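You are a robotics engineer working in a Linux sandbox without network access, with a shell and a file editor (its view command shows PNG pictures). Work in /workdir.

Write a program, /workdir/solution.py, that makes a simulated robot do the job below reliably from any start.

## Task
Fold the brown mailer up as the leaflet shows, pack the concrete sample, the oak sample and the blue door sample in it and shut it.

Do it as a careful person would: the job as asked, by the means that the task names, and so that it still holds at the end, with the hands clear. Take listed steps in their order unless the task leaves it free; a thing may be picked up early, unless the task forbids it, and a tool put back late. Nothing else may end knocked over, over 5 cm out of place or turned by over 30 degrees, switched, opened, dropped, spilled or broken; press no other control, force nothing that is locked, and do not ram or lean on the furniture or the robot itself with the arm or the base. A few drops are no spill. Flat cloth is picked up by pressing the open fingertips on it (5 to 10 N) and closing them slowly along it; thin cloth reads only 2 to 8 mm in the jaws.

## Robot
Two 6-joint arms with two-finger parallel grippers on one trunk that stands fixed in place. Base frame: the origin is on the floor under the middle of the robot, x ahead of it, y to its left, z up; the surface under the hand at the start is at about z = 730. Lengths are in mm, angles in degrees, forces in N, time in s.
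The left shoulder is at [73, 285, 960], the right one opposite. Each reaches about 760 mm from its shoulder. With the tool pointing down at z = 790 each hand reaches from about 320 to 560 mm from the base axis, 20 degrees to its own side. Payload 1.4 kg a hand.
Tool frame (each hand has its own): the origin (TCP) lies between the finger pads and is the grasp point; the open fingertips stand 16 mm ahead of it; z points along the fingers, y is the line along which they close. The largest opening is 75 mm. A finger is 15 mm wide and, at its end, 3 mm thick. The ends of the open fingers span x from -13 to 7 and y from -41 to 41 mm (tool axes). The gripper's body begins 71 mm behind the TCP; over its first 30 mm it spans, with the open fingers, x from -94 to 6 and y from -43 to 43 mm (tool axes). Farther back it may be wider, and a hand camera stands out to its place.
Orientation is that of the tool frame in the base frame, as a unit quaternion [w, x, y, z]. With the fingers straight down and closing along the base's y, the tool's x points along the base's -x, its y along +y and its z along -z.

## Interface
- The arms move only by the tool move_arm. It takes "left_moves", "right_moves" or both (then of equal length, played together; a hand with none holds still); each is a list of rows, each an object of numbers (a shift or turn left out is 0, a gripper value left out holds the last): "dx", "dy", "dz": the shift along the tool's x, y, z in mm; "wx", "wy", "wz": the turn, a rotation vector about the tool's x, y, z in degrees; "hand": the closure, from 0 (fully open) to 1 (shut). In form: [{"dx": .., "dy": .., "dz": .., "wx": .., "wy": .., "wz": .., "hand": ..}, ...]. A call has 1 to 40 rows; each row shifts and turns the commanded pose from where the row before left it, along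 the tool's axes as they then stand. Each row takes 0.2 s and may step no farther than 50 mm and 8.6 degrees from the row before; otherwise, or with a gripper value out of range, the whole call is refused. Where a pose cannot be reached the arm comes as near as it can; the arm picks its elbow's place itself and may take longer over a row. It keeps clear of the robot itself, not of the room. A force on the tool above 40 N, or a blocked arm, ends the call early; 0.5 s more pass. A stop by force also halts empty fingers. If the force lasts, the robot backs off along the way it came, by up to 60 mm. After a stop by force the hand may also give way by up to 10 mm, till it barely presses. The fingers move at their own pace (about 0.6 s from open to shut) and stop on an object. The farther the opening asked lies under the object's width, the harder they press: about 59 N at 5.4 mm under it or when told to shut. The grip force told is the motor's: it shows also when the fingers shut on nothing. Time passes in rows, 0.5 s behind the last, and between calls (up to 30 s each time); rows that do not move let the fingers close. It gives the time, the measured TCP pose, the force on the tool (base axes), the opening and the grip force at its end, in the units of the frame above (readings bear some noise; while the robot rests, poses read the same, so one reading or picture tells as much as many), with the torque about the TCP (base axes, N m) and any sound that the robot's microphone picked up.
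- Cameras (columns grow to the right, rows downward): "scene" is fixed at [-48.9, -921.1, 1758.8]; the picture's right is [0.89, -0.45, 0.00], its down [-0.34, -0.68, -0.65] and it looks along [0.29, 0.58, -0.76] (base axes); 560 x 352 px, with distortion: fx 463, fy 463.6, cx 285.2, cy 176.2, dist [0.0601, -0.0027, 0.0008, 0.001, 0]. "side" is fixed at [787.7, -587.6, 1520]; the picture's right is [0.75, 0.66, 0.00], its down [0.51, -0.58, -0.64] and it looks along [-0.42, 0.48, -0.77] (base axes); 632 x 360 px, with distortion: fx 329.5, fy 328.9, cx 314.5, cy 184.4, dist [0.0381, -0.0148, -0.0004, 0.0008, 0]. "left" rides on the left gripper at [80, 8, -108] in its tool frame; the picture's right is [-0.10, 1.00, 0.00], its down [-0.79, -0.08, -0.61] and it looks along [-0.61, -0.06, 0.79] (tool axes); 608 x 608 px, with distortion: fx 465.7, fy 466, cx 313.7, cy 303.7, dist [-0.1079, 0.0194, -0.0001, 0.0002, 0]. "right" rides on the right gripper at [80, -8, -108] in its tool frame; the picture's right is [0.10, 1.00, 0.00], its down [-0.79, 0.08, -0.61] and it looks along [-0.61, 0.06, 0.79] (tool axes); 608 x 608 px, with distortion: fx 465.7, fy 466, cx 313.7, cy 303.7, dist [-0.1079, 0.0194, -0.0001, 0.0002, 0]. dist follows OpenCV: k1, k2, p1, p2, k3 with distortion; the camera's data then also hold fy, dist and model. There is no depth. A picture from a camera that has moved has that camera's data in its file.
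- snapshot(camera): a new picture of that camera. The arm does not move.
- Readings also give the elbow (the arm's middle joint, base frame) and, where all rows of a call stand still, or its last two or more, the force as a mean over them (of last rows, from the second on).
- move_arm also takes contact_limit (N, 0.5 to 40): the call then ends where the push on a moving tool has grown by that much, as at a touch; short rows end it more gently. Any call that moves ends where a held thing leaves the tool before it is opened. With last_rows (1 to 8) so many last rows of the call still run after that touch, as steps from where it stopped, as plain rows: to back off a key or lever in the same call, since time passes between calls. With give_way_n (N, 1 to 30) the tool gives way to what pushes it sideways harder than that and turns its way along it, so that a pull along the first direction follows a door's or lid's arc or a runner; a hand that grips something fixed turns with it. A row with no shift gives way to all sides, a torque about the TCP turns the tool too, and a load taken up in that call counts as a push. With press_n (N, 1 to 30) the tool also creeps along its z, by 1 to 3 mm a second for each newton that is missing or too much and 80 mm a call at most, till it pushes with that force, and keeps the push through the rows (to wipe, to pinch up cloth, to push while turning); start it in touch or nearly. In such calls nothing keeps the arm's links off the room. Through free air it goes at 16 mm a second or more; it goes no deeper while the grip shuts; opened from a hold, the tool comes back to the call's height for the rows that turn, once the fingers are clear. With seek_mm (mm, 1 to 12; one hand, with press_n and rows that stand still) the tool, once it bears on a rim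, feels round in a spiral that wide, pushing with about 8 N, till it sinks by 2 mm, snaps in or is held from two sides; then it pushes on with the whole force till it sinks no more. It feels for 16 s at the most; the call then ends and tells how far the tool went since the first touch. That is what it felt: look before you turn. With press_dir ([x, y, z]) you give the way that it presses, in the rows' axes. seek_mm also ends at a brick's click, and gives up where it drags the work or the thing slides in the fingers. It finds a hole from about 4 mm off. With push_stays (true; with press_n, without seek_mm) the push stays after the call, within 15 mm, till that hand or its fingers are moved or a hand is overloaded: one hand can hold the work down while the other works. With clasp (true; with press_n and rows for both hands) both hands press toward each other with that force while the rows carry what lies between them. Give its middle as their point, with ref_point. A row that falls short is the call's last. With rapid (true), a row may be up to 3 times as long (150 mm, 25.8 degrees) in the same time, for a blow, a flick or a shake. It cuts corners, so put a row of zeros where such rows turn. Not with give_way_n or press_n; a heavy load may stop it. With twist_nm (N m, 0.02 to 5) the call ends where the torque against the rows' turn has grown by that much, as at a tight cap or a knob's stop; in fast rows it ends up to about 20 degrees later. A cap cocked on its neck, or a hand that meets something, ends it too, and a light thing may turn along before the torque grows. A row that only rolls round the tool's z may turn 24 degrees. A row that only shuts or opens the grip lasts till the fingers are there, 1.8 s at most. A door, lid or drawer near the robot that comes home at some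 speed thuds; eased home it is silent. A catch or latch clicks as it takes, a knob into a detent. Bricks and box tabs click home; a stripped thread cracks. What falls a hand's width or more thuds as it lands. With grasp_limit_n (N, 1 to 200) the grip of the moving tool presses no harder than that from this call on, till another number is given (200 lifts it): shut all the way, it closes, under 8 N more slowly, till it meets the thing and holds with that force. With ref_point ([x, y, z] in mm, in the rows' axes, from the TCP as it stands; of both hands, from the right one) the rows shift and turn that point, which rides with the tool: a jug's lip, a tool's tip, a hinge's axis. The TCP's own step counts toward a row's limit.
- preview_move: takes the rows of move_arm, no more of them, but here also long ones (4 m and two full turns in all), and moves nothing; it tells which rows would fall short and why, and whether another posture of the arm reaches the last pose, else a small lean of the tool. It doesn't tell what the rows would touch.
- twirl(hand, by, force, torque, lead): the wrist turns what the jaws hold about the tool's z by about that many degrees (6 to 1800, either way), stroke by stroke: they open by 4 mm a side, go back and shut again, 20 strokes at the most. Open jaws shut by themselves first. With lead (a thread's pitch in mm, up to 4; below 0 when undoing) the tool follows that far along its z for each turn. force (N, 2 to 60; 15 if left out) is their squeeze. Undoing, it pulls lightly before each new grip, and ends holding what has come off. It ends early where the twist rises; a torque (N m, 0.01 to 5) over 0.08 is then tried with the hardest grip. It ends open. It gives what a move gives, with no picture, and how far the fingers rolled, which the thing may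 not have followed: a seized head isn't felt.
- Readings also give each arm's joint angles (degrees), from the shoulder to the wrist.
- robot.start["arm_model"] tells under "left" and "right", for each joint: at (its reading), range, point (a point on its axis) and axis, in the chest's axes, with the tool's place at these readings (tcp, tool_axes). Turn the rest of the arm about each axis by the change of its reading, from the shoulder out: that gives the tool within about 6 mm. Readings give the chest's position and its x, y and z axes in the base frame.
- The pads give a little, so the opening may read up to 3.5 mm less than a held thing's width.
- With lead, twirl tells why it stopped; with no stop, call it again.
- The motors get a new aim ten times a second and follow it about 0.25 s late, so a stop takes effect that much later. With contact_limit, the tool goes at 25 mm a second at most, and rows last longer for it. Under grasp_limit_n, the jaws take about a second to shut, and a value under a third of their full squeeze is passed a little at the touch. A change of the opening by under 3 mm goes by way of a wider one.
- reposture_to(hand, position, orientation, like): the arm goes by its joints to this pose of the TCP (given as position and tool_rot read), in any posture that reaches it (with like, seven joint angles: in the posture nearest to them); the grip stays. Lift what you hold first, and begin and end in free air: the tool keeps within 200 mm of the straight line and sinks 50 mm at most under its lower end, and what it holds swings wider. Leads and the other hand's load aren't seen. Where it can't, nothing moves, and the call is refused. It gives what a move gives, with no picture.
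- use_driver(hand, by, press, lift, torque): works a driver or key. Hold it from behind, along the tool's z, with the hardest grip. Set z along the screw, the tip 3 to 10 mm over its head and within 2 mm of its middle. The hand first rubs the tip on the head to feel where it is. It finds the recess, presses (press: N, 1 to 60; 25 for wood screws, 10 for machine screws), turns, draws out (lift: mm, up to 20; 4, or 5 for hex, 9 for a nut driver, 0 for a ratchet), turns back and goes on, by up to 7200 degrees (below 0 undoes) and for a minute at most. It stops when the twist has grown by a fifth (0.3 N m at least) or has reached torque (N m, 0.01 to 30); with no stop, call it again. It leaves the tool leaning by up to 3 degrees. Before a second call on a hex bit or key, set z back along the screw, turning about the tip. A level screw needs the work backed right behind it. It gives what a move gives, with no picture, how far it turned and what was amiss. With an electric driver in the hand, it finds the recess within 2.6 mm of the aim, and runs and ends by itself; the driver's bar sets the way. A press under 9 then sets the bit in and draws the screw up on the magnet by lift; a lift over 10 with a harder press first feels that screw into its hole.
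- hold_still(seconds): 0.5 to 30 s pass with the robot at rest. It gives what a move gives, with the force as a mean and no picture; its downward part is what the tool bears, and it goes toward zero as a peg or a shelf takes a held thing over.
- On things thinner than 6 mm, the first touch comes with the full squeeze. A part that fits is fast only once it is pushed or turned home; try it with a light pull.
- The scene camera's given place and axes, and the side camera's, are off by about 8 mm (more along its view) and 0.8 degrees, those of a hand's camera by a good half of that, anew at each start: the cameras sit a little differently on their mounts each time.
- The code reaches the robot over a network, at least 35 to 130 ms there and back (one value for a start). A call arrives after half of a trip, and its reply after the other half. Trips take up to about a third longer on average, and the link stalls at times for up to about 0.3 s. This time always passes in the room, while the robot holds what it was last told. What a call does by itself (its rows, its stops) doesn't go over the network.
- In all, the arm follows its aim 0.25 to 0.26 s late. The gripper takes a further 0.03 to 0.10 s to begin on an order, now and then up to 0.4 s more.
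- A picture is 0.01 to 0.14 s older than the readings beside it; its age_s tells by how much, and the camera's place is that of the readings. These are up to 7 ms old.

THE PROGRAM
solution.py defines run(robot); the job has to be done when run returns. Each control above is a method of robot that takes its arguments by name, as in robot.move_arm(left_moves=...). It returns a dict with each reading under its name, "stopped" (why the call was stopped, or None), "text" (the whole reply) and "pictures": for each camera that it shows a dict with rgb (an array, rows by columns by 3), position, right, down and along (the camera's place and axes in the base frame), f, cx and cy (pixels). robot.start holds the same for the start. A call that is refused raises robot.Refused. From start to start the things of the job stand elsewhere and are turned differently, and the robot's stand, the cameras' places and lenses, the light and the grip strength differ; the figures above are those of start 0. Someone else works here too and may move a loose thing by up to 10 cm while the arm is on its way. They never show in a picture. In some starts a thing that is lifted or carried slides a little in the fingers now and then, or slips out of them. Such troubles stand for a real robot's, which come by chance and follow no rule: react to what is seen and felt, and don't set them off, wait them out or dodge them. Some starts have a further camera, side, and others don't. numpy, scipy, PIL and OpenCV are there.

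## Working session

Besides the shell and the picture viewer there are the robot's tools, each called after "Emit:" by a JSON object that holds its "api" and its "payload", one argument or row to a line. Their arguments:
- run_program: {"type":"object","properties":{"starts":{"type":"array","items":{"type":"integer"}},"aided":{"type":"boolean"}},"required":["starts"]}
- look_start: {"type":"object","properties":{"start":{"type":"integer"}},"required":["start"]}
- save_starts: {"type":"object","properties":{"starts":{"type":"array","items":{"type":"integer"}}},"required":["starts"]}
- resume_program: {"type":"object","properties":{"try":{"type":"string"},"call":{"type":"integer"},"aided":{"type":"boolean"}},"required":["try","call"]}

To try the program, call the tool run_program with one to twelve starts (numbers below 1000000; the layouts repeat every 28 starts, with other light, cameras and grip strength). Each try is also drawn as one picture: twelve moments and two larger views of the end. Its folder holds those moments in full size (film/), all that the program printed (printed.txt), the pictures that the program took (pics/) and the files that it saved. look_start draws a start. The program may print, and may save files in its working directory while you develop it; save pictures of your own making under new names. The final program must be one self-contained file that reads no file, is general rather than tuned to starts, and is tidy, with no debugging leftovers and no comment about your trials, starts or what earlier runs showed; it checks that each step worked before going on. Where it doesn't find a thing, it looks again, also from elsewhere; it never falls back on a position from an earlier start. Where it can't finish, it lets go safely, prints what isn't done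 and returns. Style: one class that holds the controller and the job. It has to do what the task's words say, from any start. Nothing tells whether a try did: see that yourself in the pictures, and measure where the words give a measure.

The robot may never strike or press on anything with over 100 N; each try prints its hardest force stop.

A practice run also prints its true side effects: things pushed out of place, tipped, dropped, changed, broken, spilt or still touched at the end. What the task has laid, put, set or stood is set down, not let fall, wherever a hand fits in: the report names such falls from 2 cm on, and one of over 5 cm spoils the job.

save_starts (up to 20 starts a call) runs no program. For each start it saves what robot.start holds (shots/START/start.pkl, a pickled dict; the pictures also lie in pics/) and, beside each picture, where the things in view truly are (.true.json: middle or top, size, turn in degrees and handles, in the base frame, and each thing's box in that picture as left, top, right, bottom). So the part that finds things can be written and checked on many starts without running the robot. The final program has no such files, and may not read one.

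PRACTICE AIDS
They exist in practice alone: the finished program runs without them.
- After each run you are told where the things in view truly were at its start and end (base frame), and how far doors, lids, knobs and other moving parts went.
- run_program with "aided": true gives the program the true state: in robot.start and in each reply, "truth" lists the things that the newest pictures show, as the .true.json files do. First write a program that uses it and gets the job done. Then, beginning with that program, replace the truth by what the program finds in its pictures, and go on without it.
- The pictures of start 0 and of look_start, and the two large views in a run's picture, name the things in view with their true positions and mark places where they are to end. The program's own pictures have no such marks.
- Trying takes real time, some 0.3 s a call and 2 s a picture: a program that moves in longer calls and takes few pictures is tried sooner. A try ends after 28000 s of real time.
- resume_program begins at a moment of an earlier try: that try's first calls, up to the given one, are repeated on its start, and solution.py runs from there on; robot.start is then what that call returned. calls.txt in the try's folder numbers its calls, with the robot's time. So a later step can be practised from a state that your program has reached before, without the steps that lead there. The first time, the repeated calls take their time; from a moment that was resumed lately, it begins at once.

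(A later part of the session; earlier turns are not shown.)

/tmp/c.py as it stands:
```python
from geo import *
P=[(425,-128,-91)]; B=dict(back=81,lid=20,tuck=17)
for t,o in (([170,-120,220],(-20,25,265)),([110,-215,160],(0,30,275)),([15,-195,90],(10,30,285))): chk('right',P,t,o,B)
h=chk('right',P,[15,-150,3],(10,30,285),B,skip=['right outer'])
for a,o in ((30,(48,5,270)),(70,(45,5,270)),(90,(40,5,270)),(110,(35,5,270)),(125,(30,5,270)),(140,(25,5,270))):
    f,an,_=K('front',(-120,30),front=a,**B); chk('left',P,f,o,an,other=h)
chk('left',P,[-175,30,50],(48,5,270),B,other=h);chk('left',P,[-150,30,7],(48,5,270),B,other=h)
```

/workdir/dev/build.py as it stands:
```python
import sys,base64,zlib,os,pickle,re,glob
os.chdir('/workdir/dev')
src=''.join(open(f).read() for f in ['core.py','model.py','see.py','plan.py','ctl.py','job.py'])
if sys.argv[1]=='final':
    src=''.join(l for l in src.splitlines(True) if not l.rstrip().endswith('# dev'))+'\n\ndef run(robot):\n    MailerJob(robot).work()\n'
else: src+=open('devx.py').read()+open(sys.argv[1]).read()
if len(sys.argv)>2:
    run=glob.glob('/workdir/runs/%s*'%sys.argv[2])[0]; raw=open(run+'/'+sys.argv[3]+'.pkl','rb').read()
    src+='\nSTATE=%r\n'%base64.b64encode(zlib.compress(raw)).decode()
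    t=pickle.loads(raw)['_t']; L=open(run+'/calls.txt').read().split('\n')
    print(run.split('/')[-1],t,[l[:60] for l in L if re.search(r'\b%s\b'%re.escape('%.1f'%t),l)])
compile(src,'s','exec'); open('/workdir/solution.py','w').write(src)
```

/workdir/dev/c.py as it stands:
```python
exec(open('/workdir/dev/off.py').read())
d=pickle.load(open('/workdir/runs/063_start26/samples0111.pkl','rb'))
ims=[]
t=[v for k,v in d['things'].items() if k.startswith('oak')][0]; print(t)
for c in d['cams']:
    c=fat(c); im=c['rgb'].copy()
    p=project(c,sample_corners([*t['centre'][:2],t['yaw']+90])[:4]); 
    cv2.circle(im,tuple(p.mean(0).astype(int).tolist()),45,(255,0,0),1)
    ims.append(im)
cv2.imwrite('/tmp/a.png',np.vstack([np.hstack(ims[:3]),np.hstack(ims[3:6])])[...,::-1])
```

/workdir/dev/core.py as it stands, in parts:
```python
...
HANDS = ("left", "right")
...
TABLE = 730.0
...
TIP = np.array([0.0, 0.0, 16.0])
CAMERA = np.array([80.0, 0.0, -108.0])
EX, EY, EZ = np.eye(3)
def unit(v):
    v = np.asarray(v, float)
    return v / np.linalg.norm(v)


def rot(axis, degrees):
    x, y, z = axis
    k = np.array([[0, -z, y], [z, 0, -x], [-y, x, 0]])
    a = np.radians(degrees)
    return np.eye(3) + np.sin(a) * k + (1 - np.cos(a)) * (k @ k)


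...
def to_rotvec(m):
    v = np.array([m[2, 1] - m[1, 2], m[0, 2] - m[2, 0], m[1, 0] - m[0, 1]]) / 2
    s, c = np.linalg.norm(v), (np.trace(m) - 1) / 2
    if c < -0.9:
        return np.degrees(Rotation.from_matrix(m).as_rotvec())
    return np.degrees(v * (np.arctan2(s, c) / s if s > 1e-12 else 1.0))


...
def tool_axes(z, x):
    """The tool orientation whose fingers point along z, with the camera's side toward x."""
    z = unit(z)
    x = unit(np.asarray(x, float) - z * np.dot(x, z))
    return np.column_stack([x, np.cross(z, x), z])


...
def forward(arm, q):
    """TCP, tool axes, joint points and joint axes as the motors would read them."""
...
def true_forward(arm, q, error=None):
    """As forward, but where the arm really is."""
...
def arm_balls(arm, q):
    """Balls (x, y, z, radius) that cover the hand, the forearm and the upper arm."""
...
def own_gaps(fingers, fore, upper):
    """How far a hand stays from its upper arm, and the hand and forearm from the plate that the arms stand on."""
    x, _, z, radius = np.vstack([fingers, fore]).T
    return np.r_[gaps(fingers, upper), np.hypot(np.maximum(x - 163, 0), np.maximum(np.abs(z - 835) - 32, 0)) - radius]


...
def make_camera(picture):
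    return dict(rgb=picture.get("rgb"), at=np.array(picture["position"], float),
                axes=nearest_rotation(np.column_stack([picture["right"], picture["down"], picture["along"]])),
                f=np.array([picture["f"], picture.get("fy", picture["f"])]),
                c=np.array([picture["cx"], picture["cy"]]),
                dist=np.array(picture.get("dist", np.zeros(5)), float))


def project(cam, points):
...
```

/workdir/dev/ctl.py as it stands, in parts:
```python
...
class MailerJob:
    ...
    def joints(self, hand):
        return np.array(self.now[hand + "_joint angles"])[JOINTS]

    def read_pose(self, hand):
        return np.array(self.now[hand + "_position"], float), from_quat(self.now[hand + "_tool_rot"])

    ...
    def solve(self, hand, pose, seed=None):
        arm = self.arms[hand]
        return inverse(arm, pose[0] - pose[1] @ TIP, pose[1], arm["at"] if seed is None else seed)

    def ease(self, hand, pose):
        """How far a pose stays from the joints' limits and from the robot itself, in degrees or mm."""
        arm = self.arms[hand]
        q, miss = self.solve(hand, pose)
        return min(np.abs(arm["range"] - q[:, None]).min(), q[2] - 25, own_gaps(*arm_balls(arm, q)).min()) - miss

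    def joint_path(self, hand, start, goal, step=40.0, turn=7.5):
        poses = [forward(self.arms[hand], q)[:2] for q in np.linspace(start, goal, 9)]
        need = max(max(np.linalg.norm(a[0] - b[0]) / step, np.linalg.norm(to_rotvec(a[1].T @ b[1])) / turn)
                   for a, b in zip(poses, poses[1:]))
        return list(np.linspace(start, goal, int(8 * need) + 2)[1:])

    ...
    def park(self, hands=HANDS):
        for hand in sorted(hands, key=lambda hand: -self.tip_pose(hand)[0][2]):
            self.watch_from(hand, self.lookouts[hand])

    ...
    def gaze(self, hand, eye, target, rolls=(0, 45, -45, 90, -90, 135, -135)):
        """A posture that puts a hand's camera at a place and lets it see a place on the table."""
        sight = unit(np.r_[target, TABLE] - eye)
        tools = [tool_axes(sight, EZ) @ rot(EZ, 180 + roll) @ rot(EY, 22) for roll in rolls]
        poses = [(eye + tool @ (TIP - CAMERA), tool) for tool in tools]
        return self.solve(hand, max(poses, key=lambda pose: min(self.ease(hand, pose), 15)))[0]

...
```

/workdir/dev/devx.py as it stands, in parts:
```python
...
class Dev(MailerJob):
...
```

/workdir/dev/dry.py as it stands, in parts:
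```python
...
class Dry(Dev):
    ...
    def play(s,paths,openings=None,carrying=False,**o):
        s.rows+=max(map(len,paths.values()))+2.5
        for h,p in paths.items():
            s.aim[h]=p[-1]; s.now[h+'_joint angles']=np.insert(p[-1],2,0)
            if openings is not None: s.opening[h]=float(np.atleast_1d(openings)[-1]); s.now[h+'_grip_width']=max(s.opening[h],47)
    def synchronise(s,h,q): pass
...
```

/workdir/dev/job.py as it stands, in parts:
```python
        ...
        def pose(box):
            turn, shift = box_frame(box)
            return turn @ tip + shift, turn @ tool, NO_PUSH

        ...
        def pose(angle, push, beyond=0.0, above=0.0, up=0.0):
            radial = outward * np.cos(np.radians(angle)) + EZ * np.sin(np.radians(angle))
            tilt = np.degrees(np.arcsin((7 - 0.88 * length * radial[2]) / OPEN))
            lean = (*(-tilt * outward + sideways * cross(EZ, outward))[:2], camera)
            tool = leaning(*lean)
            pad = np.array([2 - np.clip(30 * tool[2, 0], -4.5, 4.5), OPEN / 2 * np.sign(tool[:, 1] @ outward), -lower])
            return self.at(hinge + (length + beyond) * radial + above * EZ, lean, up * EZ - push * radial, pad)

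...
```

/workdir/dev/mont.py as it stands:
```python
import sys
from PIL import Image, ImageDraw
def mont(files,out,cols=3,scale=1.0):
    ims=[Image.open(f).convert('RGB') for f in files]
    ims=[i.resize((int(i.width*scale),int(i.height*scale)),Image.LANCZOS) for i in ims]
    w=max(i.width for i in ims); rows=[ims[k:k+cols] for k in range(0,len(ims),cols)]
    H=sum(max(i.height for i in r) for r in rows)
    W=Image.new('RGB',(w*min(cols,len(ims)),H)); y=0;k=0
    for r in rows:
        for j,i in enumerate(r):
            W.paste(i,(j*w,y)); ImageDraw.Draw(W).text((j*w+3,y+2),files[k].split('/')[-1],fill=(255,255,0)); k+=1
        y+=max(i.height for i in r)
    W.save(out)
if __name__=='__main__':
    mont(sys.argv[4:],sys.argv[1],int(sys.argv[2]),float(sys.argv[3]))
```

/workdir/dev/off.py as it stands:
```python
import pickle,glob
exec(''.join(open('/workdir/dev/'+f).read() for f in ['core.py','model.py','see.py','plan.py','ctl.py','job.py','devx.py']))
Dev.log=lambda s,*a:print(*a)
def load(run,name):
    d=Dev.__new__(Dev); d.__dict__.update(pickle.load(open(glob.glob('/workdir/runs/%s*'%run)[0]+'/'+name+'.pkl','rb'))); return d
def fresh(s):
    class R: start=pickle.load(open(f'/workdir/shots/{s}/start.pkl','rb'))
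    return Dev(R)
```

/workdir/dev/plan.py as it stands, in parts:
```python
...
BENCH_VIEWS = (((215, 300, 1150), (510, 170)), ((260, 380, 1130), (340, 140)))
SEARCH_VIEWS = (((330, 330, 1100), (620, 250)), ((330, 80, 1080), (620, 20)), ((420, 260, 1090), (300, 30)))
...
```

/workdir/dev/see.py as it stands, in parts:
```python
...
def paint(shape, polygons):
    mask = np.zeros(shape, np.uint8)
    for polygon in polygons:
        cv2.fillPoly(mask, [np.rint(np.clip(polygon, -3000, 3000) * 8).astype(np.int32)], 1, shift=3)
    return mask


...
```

View /tmp/a.png

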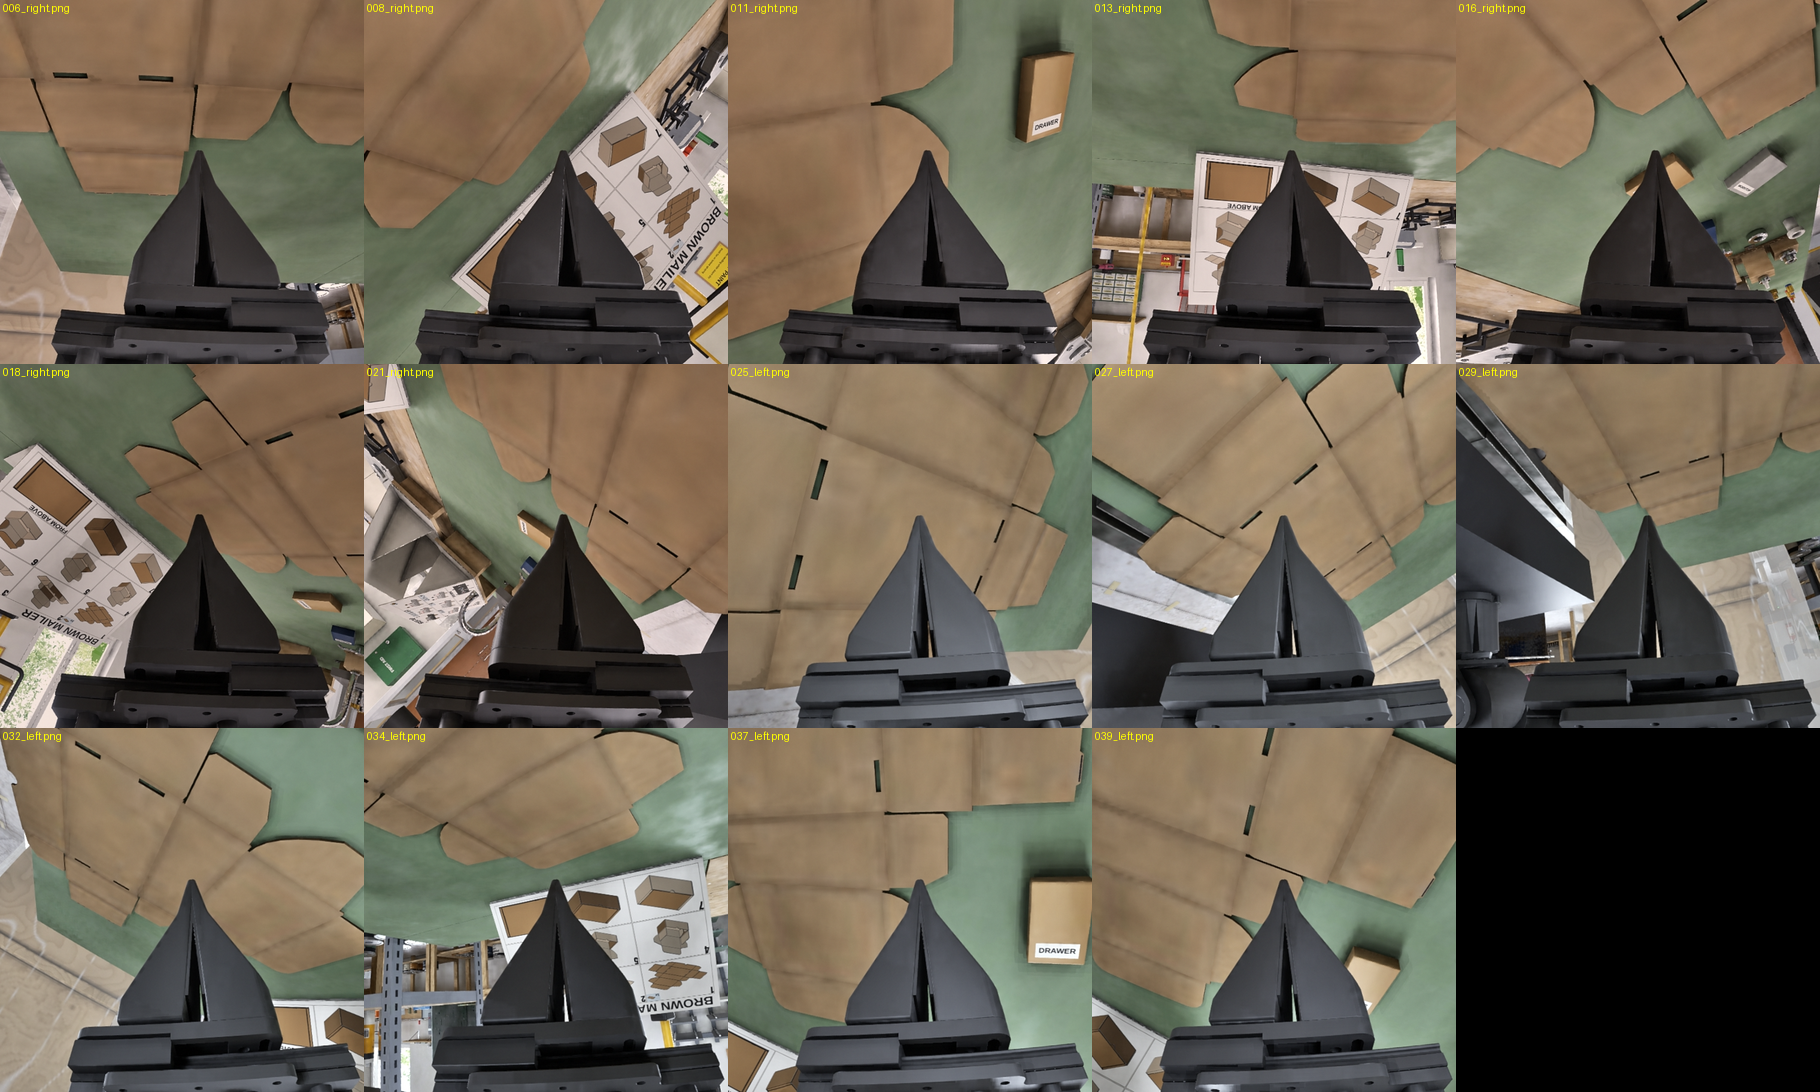

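```bash
cd /workdir/dev; ls ../runs/063_start26/samples*; sed -i "s#open('/workdir/runs/063_start26/samples0111.pkl'#open(sorted(glob.glob('/workdir/runs/063_start26/samples*'))[3]#; s#/tmp/a.png#/tmp/b.png#" c.py; python c.py
```

```text
../runs/063_start26/samples0075.pkl
../runs/063_start26/samples0084.pkl
../runs/063_start26/samples0097.pkl
../runs/063_start26/samples0110.pkl
../runs/063_start26/samples0184.pkl
../runs/063_start26/samples0193.pkl
../runs/063_start26/samples0205.pkl
../runs/063_start26/samples0219.pkl
../runs/063_start26/samples0270.pkl
../runs/063_start26/samples0279.pkl
../runs/063_start26/samples0291.pkl
../runs/063_start26/samples0304.pkl
{'name': 'oak sample', 'centre': [463.0, 336.0, 738.0], 'size': [48.0, 75.0, 16.0], 'yaw': 80.0, 'tilt': 0, 'foot_top_z': [730.0, 746.0]}
```

View /tmp/b.png

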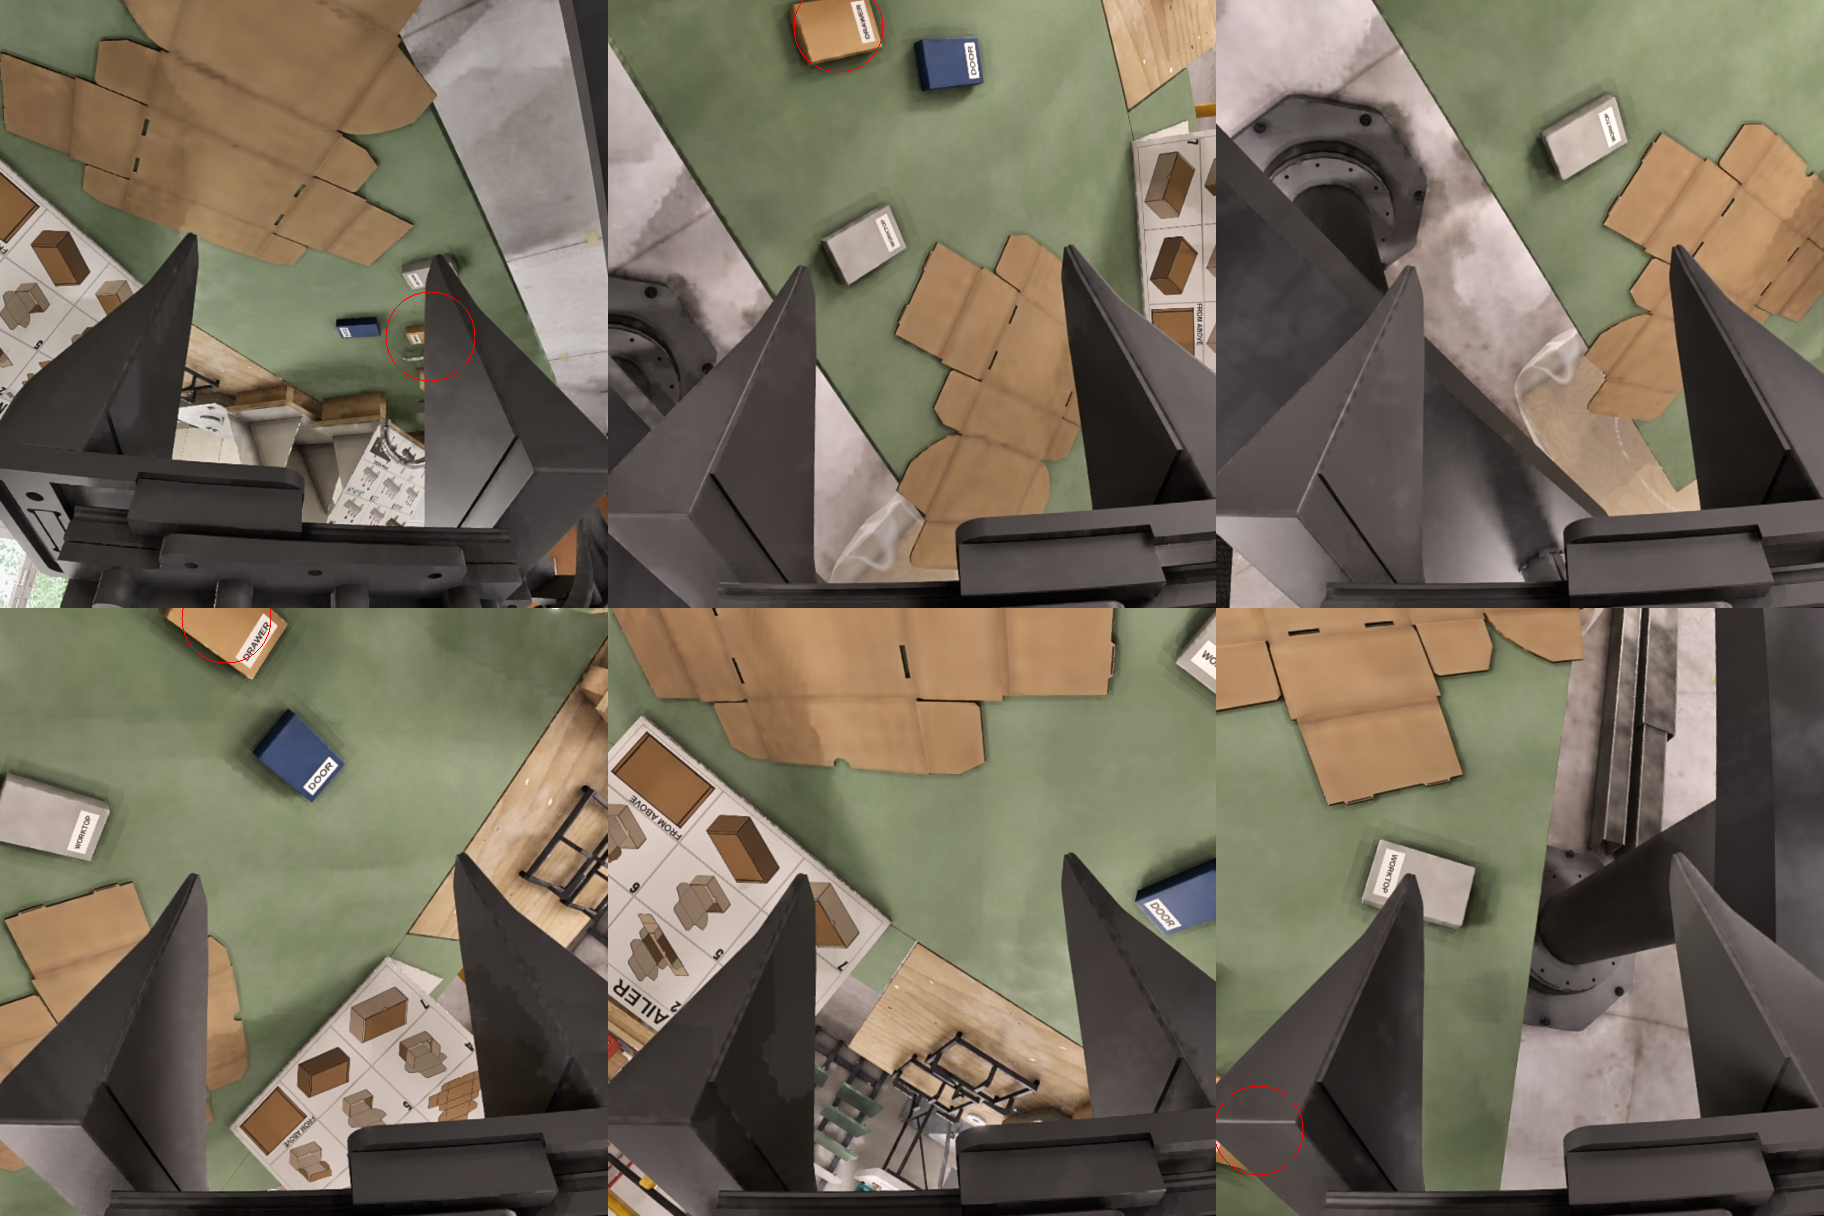

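```bash
cd /workdir/dev; cat c2.py; cat > c.py <<'E'
exec(open('/workdir/dev/off.py').read())
import json
P=[];O=[]
for s in range(28):
    T={}
    for f in glob.glob(f'/workdir/shots/{s}/pics/*.true.json')+glob.glob(f'/workdir/shots/{s}/*.true.json'):
        j=json.load(open(f)); j=j if isinstance(j,list) else j.get('things',j)
        for t in j: T[t['name']]=t
    print(s,' '.join('%s(%d,%d)'%(k[:3],*t['centre'][:2]) for k,t in T.items() if k.endswith('sample') or 'sample' in k), '| tall:', ' '.join('%s(%d,%d,z%d)'%(k[:9],*t['centre'][:2],t['foot_top_z'][1]) for k,t in T.items() if 'foot_top_z' in t and t['foot_top_z'][1]>775 and t['centre'][1]>100 and t['centre'][0]<800 and t['centre'][1]<620))
E
python c.py
```

```text
from vis import *
for s in range(28):
    T=truth(s); o=[]
    for n in ('concrete sample','oak sample','blue door sample'):
        if n not in T: o.append('--'); continue
        t=T[n]; c=np.array(t['centre'][:2]); dl=c-[60,300]; dr=c-[60,-300]; h=t['yaw']+90
        rel=lambda d:(h-np.degrees(np.arctan2(d[1],d[0]))+90)%180-90
        o.append('(%3.0f,%3.0f) L%3.0f/%3.0f R%3.0f'%(*c,np.linalg.norm(dl),rel(dl),np.linalg.norm(dr)))
    oth=[t for n,t in T.items() if 'mailer' not in n and 'sample' not in n]
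    print(s,' | '.join(o),' || ',' '.join('%s(%.0f,%.0f)'%(t['name'].split()[-1][:4],*t['centre'][:2]) for t in oth if 'centre' in t and t['centre'][1]<340))
0 con(238,81) oak(533,192) blu(241,-21) | tall: 
1 con(301,103) oak(421,29) blu(414,224) | tall: 
2 con(338,134) oak(457,250) blu(453,146) | tall: 
3 con(453,296) oak(617,293) blu(530,110) | tall: 
4 con(397,180) oak(273,120) blu(256,253) | tall: 
5 con(279,171) oak(193,134) blu(443,108) | tall: 
6 con(386,170) oak(492,190) blu(433,324) | tall: swivel sp(459,487,z952)
7 con(428,236) oak(634,52) blu(624,214) | tall: 
8 con(351,5) oak(605,169) blu(443,97) | tall: soap pump(370,425,z782) soap pump(440,425,z817) swivel sp(559,387,z952)
9 con(411,184) oak(325,15) blu(622,63) | tall: 
10 con(250,109) oak(262,218) blu(432,133) | tall: 
11 con(398,241) oak(566,195) blu(710,123) | tall: soap pump(370,425,z782) soap pump(440,425,z817) swivel sp(559,387,z952)
12 con(533,77) oak(390,101) blu(282,113) | tall: 
13 con(605,153) oak(341,138) blu(496,288) | tall: swivel sp(509,437,z952)
14 con(257,238) oak(258,79) blu(491,213) | tall: 
15 con(298,233) oak(405,235) blu(513,235) | tall: soap pump(320,525,z782) soap pump(390,525,z817) swivel sp(509,487,z952)
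16 con(399,152) oak(641,55) blu(319,-27) | tall: 
17 con(383,34) oak(540,173) blu(514,70) | tall: soap pump(390,425,z817) swivel sp(509,387,z952) soap pump(320,425,z782)
18 con(437,198) oak(306,191) blu(614,69) | tall: soap pump(320,525,z782) soap pump(390,525,z817) swivel sp(509,487,z952)
19 con(376,306) oak(504,248) blu(634,187) | tall: 
20 con(272,1) oak(385,-35) blu(409,-147) | tall: soap pump(491,180,z782) soap pump(541,131,z817)
21 con(354,264) oak(621,198) blu(478,176) | tall: soap pump(370,525,z782) soap pump(440,525,z817) swivel sp(559,487,z952)
22 con(260,51) oak(255,200) blu(487,205) | tall: 
23 con(251,102) oak(550,175) blu(396,81) | tall: swivel sp(459,337,z952)
24 con(359,166) oak(511,124) blu(333,278) | tall: 
25 con(289,223) oak(318,38) blu(454,40) | tall: 
26 con(390,152) oak(463,336) blu(572,264) | tall: 
27 con(277,188) oak(433,278) blu(617,131) | tall: swivel sp(459,437,z952)
```

```bash
cd /workdir/dev; cat > c.py <<'E'
exec(open('/workdir/dev/off.py').read())
import itertools
d=fresh(0); arm=d.arms['left']; pic=d.now['pictures']['left']; c0=make_camera(pic)
p0,R0=forward(arm,d.joints('left'))[:2]
def cam_at(q):
    p,R=true_forward(arm,q)[:2]; return dict(c0,at=p+R@R0.T@(c0['at']-p0),axes=R@R0.T@c0['axes'])
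vis=paint((608,608),[np.array([(8,8),(600,8),(600,400),(460,232),(440,240),(440,470),(212,470),(212,255),(190,252),(8,390)],float)])
G=np.array([(x,y,738) for x in range(190,730,20) for y in range(-60,430,20) if np.hypot(x-60,y-300)<690],float)
ring=np.array([(55*np.cos(a),55*np.sin(a),0) for a in np.arange(8)*np.pi/4])
def cover(q):
    c=cam_at(q); px=project(c,G[:,None]+ring); ok=map_coordinates(vis,[px[...,1],px[...,0]],order=0).all(1)
    ray=G-c['at']; return ok&(-ray[:,2]/np.linalg.norm(ray,axis=1)>0.6)
for v in BENCH_VIEWS+SEARCH_VIEWS: print(v,cover(d.gaze('left',*v)).mean().round(2))
print('lookout',cover(d.lookouts['left']).mean(), 'bench',(cover(d.gaze('left',*BENCH_VIEWS[0]))|cover(d.gaze('left',*BENCH_VIEWS[1]))).mean())
C=[];rng=np.random.default_rng(0)
for _ in range(900):
    eye=tuple(int(v) for v in np.round(rng.uniform((200,100,1100),(480,420,1260))/10)*10); tg=tuple(int(v) for v in np.round(rng.uniform((250,-60),(650,400))/10)*10)
    sight=unit(np.r_[tg,TABLE]-eye); tool=tool_axes(sight,EZ)@rot(EZ,180)@rot(EY,22); pose=(eye+tool@(TIP-CAMERA),tool)
    if d.ease('left',pose)>10 and pose[0][2]>1000: q=d.solve('left',pose)[0]; C.append((eye,tg,cover(q),q,pose[0]))
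print(len(C)); M=np.array([c[2] for c in C]); base=cover(d.lookouts['left'])
for n in (2,3):
    best=(0,)
    for t in range(60):
        sel=list(rng.integers(len(C),size=n))
        for it in range(3):
            for k in range(n):
                oth=base|M[[s for i,s in enumerate(sel) if i!=k]].any(0); sel[k]=int((M|oth).mean(1).argmax())
        best=max(best,((base|M[sel].any(0)).mean(),sel))
    print(n,best[0],[(C[i][0],C[i][1],C[i][3].round().tolist(),C[i][4].round().tolist()) for i in best[1]]); print(G[~(base|M[best[1]].any(0))][:,:2].astype(int).tolist())
E
python c.py
```

```text
((215, 300, 1150), (510, 170)) 0.45
((260, 380, 1130), (340, 140)) 0.39
((330, 330, 1100), (620, 250)) 0.32
((330, 80, 1080), (620, 20)) 0.14
((420, 260, 1090), (300, 30)) 0.24
lookout 0.22995461422087746 bench 0.6520423600605144
42
2 0.7246596066565809 [((240, 210, 1120), (590, 350), [12.0, -3.0, 91.0, 73.0, 102.0, 32.0], [352.0, 255.0, 1035.0]), ((250, 340, 1110), (420, 120), [10.0, -5.0, 98.0, 76.0, 80.0, -42.0], [316.0, 255.0, 1009.0])]
[[190, -40], [190, -20], [190, 0], [190, 20], [190, 40], [190, 60], [190, 80], [190, 100], [190, 120], [190, 140], [190, 160], [190, 180], [190, 200], [190, 220], [190, 240], [190, 260], [190, 280], [190, 300], [190, 320], [190, 340], [190, 360], [190, 380], [190, 400], [190, 420], [210, 120], [210, 140], [210, 160], [210, 180], [210, 200], [210, 220], [210, 240], [210, 260], [210, 280], [210, 300], [210, 320], [210, 340], [210, 360], [210, 380], [210, 400], [210, 420], [230, 140], [230, 160], [230, 180], [230, 200], [230, 220], [230, 240], [230, 260], [230, 280], [230, 300], [230, 320], [230, 340], [230, 360], [230, 380], [230, 400], [230, 420], [250, 140], [250, 160], [250, 180], [250, 200], [250, 220], [250, 240], [250, 260], [250, 280], [250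, 300], [250, 320], [250, 340], [250, 360], [250, 380], [250, 400], [250, 420], [270, 160], [270, 180], [270, 200], [270, 220], [270, 240], [270, 260], [270, 280], [270, 300], [270, 320], [270, 340], [270, 360], [270, 380], [270, 400], [270, 420], [290, 180], [290, 200], [290, 220], [290, 240], [290, 260], [290, 280], [290, 300], [290, 320], [290, 340], [290, 360], [290, 380], [290, 400], [290, 420], [310, 180], [310, 200], [310, 220], [310, 240], [310, 260], [310, 280], [310, 300], [310, 320], [310, 340], [310, 360], [310, 380], [310, 400], [310, 420], [330, 200], [330, 220], [330, 240], [330, 260], [330, 280], [330, 300], [330, 320], [330, 340], [330, 360], [330, 380], [330, 400], [330, 420], [350, 200], [350, 220], [350, 240], [350, 260], [350, 280], [350, 300], [350, 320], [350, 340], [350, 360], [350, 380], [350, 400], [350, 420], [370, 220], [370, 240], [370, 260], [370, 280], [370, 300], [370, 320], [370, 340], [370, 360], [370, 380], [370, 400], [370, 420], [390, 240], [390, 260], [390, 280], [390, 300], [390, 320], [390, 340], [390, 360], [390, 380], [390, 400], [390, 420], [410, 240], [410, 260], [410, 280], [410, 300], [410, 320], [410, 340], [410, 360], [410, 380], [410, 400], [410, 420], [430, 260], [430, 280], [430, 300], [430, 320], [430, 340], [430, 360], [430, 380], [430, 400], [450, 260], [450, 280], [450, 300], [450, 320], [450, 340], [610, -60], [630, -60], [650, -40], [710, 420]]
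3 0.783661119515885 [((270, 410, 1110), (480, 310), [-11.0, 8.0, 86.0, 78.0, 84.0, -36.0], [360.0, 367.0, 1001.0]), ((280, 240, 1120), (650, 190), [13.0, 6.0, 82.0, 70.0, 92.0, 5.0], [399.0, 224.0, 1034.0]), ((250, 340, 1110), (420, 120), [10.0, -5.0, 98.0, 76.0, 80.0, -42.0], [316.0, 255.0, 1009.0])]
[[190, -40], [190, -20], [190, 0], [190, 20], [190, 40], [190, 60], [190, 80], [190, 100], [190, 120], [190, 140], [190, 160], [190, 180], [190, 200], [190, 220], [190, 240], [190, 260], [190, 280], [190, 300], [190, 320], [190, 340], [190, 360], [190, 380], [190, 400], [190, 420], [210, 120], [210, 140], [210, 160], [210, 180], [210, 200], [210, 220], [210, 240], [210, 260], [210, 280], [210, 300], [210, 320], [210, 340], [210, 360], [210, 380], [210, 400], [210, 420], [230, 140], [230, 160], [230, 180], [230, 200], [230, 220], [230, 240], [230, 260], [230, 280], [230, 300], [230, 320], [230, 340], [230, 360], [230, 380], [230, 400], [230, 420], [250, 140], [250, 160], [250, 180], [250, 200], [250, 220], [250, 240], [250, 260], [250, 280], [250, 300], [250, 320], [250, 340], [250, 360], [250, 380], [250, 400], [250, 420], [270, 160], [270, 180], [270, 200], [270, 220], [270, 240], [270, 260], [270, 280], [270, 300], [270, 320], [270, 340], [270, 360], [270, 380], [270, 400], [270, 420], [290, 180], [290, 200], [290, 220], [290, 240], [290, 260], [290, 280], [290, 300], [290, 320], [290, 340], [290, 360], [290, 380], [290, 400], [290, 420], [310, 220], [310, 240], [310, 260], [310, 280], [310, 300], [310, 320], [310, 340], [310, 360], [310, 380], [310, 400], [310, 420], [330, 240], [330, 260], [330, 280], [330, 300], [330, 320], [330, 340], [330, 360], [330, 380], [330, 400], [330, 420], [350, 280], [350, 300], [350, 320], [350, 340], [350, 360], [350, 380], [350, 400], [350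, 420], [370, 320], [370, 340], [370, 360], [370, 380], [370, 400], [370, 420], [390, 340], [390, 360], [390, 380], [390, 400], [390, 420], [410, 380], [410, 400], [410, 420], [430, 420], [570, 420], [590, 420]]
```

```bash
cd /workdir/dev; python - <<'E'
s=open('c.py').read()
a=s.index('C=[];rng'); 
s=s[:a]+'''
print(arm['range'].T)
C=[];rng=np.random.default_rng(0)
for _ in range(9000):
    q=np.round(rng.uniform((-45,-25,50,45,65,-110),(45,30,120,80,115,110))/5)*5
    f,fo,up=arm_balls(arm,q)
    if (f[:,2]-f[:,3]).min()>975 and own_gaps(f,fo,up).min()>20 and f[:,1].min()>60: C.append((q,cover(q)))
print(len(C)); M=np.array([c[1] for c in C]); base=cover(d.lookouts['left'])
for n in (2,3,4):
    best=(0,)
    for t in range(40):
        sel=list(rng.integers(len(C),size=n))
        for it in range(3):
            for k in range(n):
                oth=base|M[[s for i,s in enumerate(sel) if i!=k]].any(0); sel[k]=int((M|oth).mean(1).argmax())
        best=max(best,((base|M[sel].any(0)).mean(),sel))
    print(n,best[0],[(C[i][0].astype(int).tolist(),cam_at(C[i][0])['at'].round().tolist(),M[i].mean().round(2)) for i in best[1]]); print(G[~(base|M[best[1]].any(0))][:,:2].astype(int).tolist()[::4])
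print(d.lookouts)
'''
open('c.py','w').write(s)
E
python c.py | tail -12
```

```text
((420, 260, 1090), (300, 30)) 0.24
lookout 0.22995461422087746 bench 0.6520423600605144
[[-148.  -88.    2.  -88.    2. -118.]
 [ 173.  118.  175.   88.  178.  118.]]
5734
2 0.8683812405446294 [([0, -20, 110, 75, 95, -110], [313.0, 418.0, 1161.0], np.float64(0.38)), ([10, -20, 100, 70, 75, 85], [229.0, 135.0, 1214.0], np.float64(0.47))]
[[190, -40], [190, 120], [190, 200], [190, 280], [210, -40], [210, 180], [210, 260], [210, 340], [230, 220], [230, 300], [250, 240], [250, 320], [350, 40], [350, 420], [370, 420], [390, 420], [410, 420], [450, 220], [450, 420], [470, 420], [490, 400], [610, -60]]
3 0.9697428139183056 [([0, -20, 110, 75, 95, -110], [313.0, 418.0, 1161.0], np.float64(0.38)), ([40, -10, 110, 80, 90, 45], [110.0, 151.0, 1103.0], np.float64(0.33)), ([-25, -20, 90, 75, 85, -100], [233.0, 507.0, 1246.0], np.float64(0.49))]
[[190, -40], [270, 280], [370, 60], [390, 80], [430, 80]]
4 0.9969742813918305 [([20, -20, 115, 75, 110, 85], [206.0, 146.0, 1075.0], np.float64(0.22)), ([0, -20, 115, 75, 90, -100], [290.0, 420.0, 1120.0], np.float64(0.33)), ([40, -10, 110, 80, 90, 45], [110.0, 151.0, 1103.0], np.float64(0.33)), ([5, -20, 80, 80, 65, 100], [219.0, 150.0, 1333.0], np.float64(0.5))]
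[[190, 400]]
{'left': array([ 36.9,  -8.2,  90.2,  76.9,  83.6, -16.3]), 'right': array([ -6.3, -16.6,  96.8,  86.5,  72.3, -57.4])}
```

```bash
cd /workdir/dev; cp x.py x_drag.py; cat > x.py <<'E'


def run(robot):
    d = Dev(robot)
    for h in HANDS: d.synchronise(h, d.joints(h))
    d.park()
    for key, v in (('wz', 0.04), ('wz', 0.004), ('wy', 0.04), ('dz', 0.04), ('dz', 0.14), ('wz', 0.14)):
        a = d.read_pose('left')
        for _ in range(4): d.now.update(robot.move_arm(left_moves=[{key: v}] * 40))
        b = d.read_pose('left'); print(key, v * 160, a[1].T @ (b[0] - a[0]), to_rotvec(a[1].T @ b[1]))
    d.synchronise('left', d.joints('left')); d.park()
    rng = np.random.default_rng(0)
    for k in range(24):
        q = d.lookouts['left'] + rng.uniform(-1, 1, 6) * [20, 10, 10, 8, 20, 80]
        d.play({'left': d.joint_path('left', d.aim['left'], q, 12, 3) + d.joint_path('left', q, d.lookouts['left'], 12, 3)})
        if k % 4 == 3:
            b = d.read_pose('left'); c = d.command['left']; print(b[0] - c[0], to_rotvec(b[1] @ c[1].T).round(2).tolist())
    print(d.now['text'])
E
python build.py x.py
```

```text
(no output)
```

Emit:
{"api": "run_program", "payload": {
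  "starts": [0],
  "aided": true
}}

```text
start 0: the program ran to its end; ended at 393 s after 62 calls; force stops 0; side effects: none; picture: runs/065_start0/film.png
truly, at the start (base frame, mm): brown mailer middle [299.0, -319.0, 731.0], turned -90.0 degrees; concrete sample middle [238.0, 81.0, 738.0], turned -58.0 degrees; brown mailer inside top [303.0, -319.0, 733.0], turned -90.0 degrees; oak sample middle [533.0, 192.0, 738.0], turned 119.0 degrees; blue door sample middle [241.0, -21.0, 738.0], turned -65.0 degrees; brown mailer left inner wall middle [299.0, -100.0, 731.0], turned to 0.0 degrees (shut 90.0, open 0.0); brown mailer left wall top middle [299.0, -140.0, 731.0], turned to 0.0 degrees (shut 90.0, open 0.0); brown mailer left outer wall middle [299.0, -179.0, 731.0], turned to 0.0 degrees (shut 90.0, open 0.0); brown mailer left front ear middle [202.0, -192.0, 731.0], turned to -0.0 degrees (shut 90.0, open 0.0); brown mailer front wall middle [201.0, -319.0, 731.0], turned to 0.0 degrees (shut 90.0, open 0.0); brown mailer left back ear middle [395.0, -192.0, 731.0], turned to 0.0 degrees (shut 90.0, open 0.0); brown mailer back wall middle [397.0, -320.0, 731.0], turned to -0.0 degrees (shut 90.0, open 0.0); brown mailer right outer wall middle [299.0, -459.0, 731.0], turned to 0.0 degrees (shut 90.0, open 0.0); brown mailer right front ear middle [202.0, -447.0, 731.0], turned to -0.0 degrees (shut 90.0, open 0.0); brown mailer right back ear middle [395.0, -447.0, 731.0], turned to 0.0 degrees (shut 90.0, open 0.0); brown mailer lid middle [493.0, -320.0, 731.0], turned to -0.0 degrees (shut 90.0, open 0.0)
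truly, at the end (base frame, mm): brown mailer middle [299.0, -319.0, 731.0], turned -90.0 degrees; concrete sample middle [238.0, 81.0, 738.0], turned -58.0 degrees; brown mailer inside top [303.0, -319.0, 733.0], turned -90.0 degrees; oak sample middle [533.0, 192.0, 738.0], turned 119.0 degrees; blue door sample middle [241.0, -21.0, 738.0], turned -65.0 degrees; brown mailer front wall middle [201.0, -319.0, 731.0], turned to 0.0 degrees (shut 90.0, open 0.0); swivel spout middle [409.0, 387.0, 842.0], turned 50.0 degrees; brown mailer back wall middle [397.0, -320.0, 731.0], turned to -0.0 degrees (shut 90.0, open 0.0); brown mailer left outer wall middle [299.0, -179.0, 731.0], turned to 0.0 degrees (shut 90.0, open 0.0); brown mailer left front ear middle [202.0, -192.0, 731.0], turned to -0.0 degrees (shut 90.0, open 0.0); brown mailer right outer wall middle [299.0, -459.0, 731.0], turned to 0.0 degrees (shut 90.0, open 0.0); brown mailer right front ear middle [202.0, -447.0, 731.0], turned to -0.0 degrees (shut 90.0, open 0.0); spout bush middle [200.0, 325.0, 747.0], turned -90.0 degrees; brown mailer left back ear middle [395.0, -192.0, 731.0], turned to 0.0 degrees (shut 90.0, open 0.0); brown mailer left wall top middle [299.0, -140.0, 731.0], turned to 0.0 degrees (shut 90.0, open 0.0); soap nozzle middle [361.0, 311.0, 742.0], turned 80.0 degrees
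truly, parts that move: brown mailer left inner wall turns from 90 (shut) to 0 (open) degrees: 0 at the start, 0 to 0 on the way, 0 at the end; brown mailer left wall top turns from 90 (shut) to 0 (open) degrees: 0 at the start, 0 to 0 on the way, 0 at the end; brown mailer left outer wall turns from 90 (shut) to 0 (open) degrees: 0 at the start, 0 to 0 on the way, 0 at the end; brown mailer left front ear turns from 90 (shut) to 0 (open) degrees: -0 at the start, -0 to -0 on the way, -0 at the end; brown mailer front wall turns from 90 (shut) to 0 (open) degrees: 0 at the start, 0 to 0 on the way, 0 at the end; brown mailer left back ear turns from 90 (shut) to 0 (open) degrees: 0 at the start, 0 to 0 on the way, 0 at the end; brown mailer back wall turns from 90 (shut) to 0 (open) degrees: -0 at the start, -0 to -0 on the way, -0 at the end; brown mailer right outer wall turns from 90 (shut) to 0 (open) degrees: 0 at the start, 0 to 0 on the way, 0 at the end
wz 6.4 [ 0.1  2.3 -1.2] [0.1 0.1 6.3]
wz 0.64 [ 0.1 -0.  -0.1] [-0.  -0.  -0.1]
wy 6.4 [-1.  -0.5  0.1] [0.1 5.9 0.5]
dz 6.4 [ 0.3 -0.1 -0.1] [-0.   0.  -0.2]
dz 22.400000000000002 [ 1.   0.3 16.3] [ 0.1  0.5 -0.2]
wz 22.400000000000002 [-1.2  1.3 -1.2] [-0.2 -0.1 22.1]
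[1.1 0.7 1. ] [-0.07, -0.3, 0.21]
[-0.7 -1.   0.6] [-0.28, 0.17, -0.15]
[-0.4  0.9 -0.3] [-0.18, 0.01, 0.25]
[-0.5  1.9  0. ] [0.33, 0.03, 0.36]
[-0.4  0.4 -0.8] [0.2, -0.08, 0.05]
[0.3 0.9 0.1] [0.19, -0.23, -0.29]
time: 393.4
left_position: [267.6, 137.3, 1075.2]
left_tool_rot: [0.171, 0.451, 0.872, -0.085]
left_contact_force: [-0.9, 0.2, -1.1]
left_ft_torque: [0.01, -0.04, 0.0]
left_grip_width: 74.8
left_grasp_force: 0.0
left_joint angles: [36.9, -8.2, 0.0, 90.2, 76.9, 83.8, -16.7]
left_elbow: [47.2, 309.1, 1223.1]
right_position: [270.1, -308.3, 1071.7]
right_tool_rot: [0.176, -0.438, 0.879, 0.069]
right_contact_force: [-0.2, 0.8, 0.2]
right_ft_torque: [0.03, 0.02, 0.01]
right_grip_width: 75.2
right_grasp_force: 0.1
right_joint angles: [-6.3, -16.3, 0.0, 96.4, 86.6, 72.5, -57.3]
right_elbow: [5.1, -294.7, 1213.0]
left joints allow a turn about the tool's z of: [100.0, -140.0]
chest position: [0.0, -0.0, 960.0]
chest axes: [[1.0, 0.0, 0.0], [0.0, 1.0, 0.0], [0.0, 0.0, 1.0]]
```

```bash
cd /workdir/dev; cat > c.py <<'E'
exec(open('/workdir/dev/off.py').read())
for s in (23,0):
    f=sorted(glob.glob(f'/workdir/runs/063_start{s}/samples*'))[0]
    d=pickle.load(open(f,'rb'))
    if s==23:
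        for k,t in d['things'].items():
            if 'mailer' not in k: print(k,t['centre'],t.get('size'),t.get('yaw'),t.get('foot_top_z'))
E
python c.py; grep -n -i "MISS\|aside\|close\|nudge\|CROWD\|stopped" ../runs/063_start23/log.txt | cut -c1-170 | head -30; python mont.py /tmp/c.png 3 1.0 ../shots/23/pics/000_scene.png ../shots/0/pics/000_scene.png ../shots/8/pics/000_scene.png ../shots/17/pics/000_scene.png ../shots/20/pics/000_scene.png ../shots/6/pics/000_scene.png
```

```text
concrete sample [251.0, 102.0, 738.0] [48.0, 75.0, 16.0] -29.0 [730.0, 746.0]
oak sample [550.0, 175.0, 738.0] [48.0, 75.0, 16.0] -23.0 [730.0, 746.0]
blue door sample [396.0, 81.0, 738.0] [48.0, 75.0, 16.0] -168.0 [730.0, 746.0]
spout bush [250.0, 275.0, 747.0] [34.0, 34.0, 35.0] -90.0 [730.0, 765.0]
spout trim ring [320.0, 275.0, 736.0] [42.0, 42.0, 13.0] -90.0 [730.0, 743.0]
soap nozzle [411.0, 261.0, 742.0] [25.0, 68.0, 24.0] 80.0 [730.0, 754.0]
swivel spout [459.0, 337.0, 842.0] [25.0, 134.0, 216.0] 50.0 [731.0, 952.0]
soap pump [340.0, 375.0, 778.0] [25.0, 25.0, 79.0] -90.0 [738.0, 817.0]
soap pump flange [270.0, 375.0, 760.0] [40.0, 40.0, 44.0] -90.0 [738.0, 782.0]
36:78 aside blue [394.  81. 102.] 60 (180, 28, 0) [ 348.   210.  -197.3]
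37:87    transfer>close_look>fly l(-283 114 88) e(-1 1 2) F(1 0 1) w69  
38:87 close blue [395.5  79.5 102. ] -0,-2/0 0.85
39:88    set_aside>transfer l(-240 103 30) e(-1 -1 -0) F(-0 -0 2) w69  
40:89    set_aside>transfer l(-233 105 10) e(6 1 4) F(1 1 3) w69  
41:90    set_aside>transfer l(-239 104 6) e(-0 -1 0) F(-1 -1 1) w0  
49:102 aside blue [330.  111.  -79.5] 41 (0, 28, 0) [348.  210.  -17.3]
50:112    transfer>close_look>fly l(-339 68 87) e(-1 -0 1) F(1 -0 2) w69  
51:112 close blue [332.  109.  -79.5] 0,-1/0 0.85
52:113    set_aside>transfer l(-296 58 30) e(-2 -1 -0) F(-2 -2 0) w69  
53:114    set_aside>transfer l(-295 58 6) e(-1 -1 0) F(0 0 1) w69  
54:116    set_aside>transfer l(-294 58 6) e(-0 -1 -0) F(0 -0 1) w47  
55:119    set_aside>transfer l(-381 118 46) e(-2 -2 0) F(-1 -1 -2) w47  
59:123    clear_one>set_aside l(-380 118 36) e(-1 -1 0) F(1 1 -2) w52  
60:125    set_aside>close_look>fly l(-409 88 89) e(-0 -0 3) F(0 -0 1) w69  
61:125 close blue [342.5 212.  -17.3] -2,0/1 0.79
62:125 aside concrete [250.5 103.   60.8] 30 (180, 28, 0) [ 444.   210.  -193.2]
63:130    transfer>close_look>fly l(-350 14 87) e(-0 -2 1) F(-0 1 2) w69  
64:130 close concrete [251.5 102.   60.8] 0,0/-0 0.91
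65:131    set_aside>transfer l(-325 -21 31) e(-1 -2 1) F(-1 0 3) w69  
66:133    set_aside>transfer l(-324 -21 6) e(-1 -2 0) F(-1 -1 1) w69  
67:134    set_aside>transfer l(-324 -21 6) e(-1 -2 -0) F(-0 -1 4) w47  
68:138    set_aside>transfer l(-340 204 45) e(-1 -2 -1) F(-2 -2 0) w47  
72:143    clear_one>set_aside l(-339 206 36) e(-0 -0 0) F(2 2 -2) w52  
73:144    set_aside>close_look>fly l(-365 172 86) e(0 -1 0) F(1 2 -1) w69  
74:144 close concrete [ 440.   210.  -193.2] 0,-1/-0 0.73
75:144 aside oak [547.  174.5  66. ] 26 (0, 28, 0) [528.  190.  -13.2]
76:147    transfer>close_look>fly l(-240 251 87) e(-1 -1 2) F(-3 -2 0) w69  
77:147 close oak [550.5 174.5  67.5] 0,-0/0 0.88
78:148    set_aside>transfer l(-265 286 32) e(0 -1 2) F(0 -0 0) w69  
```

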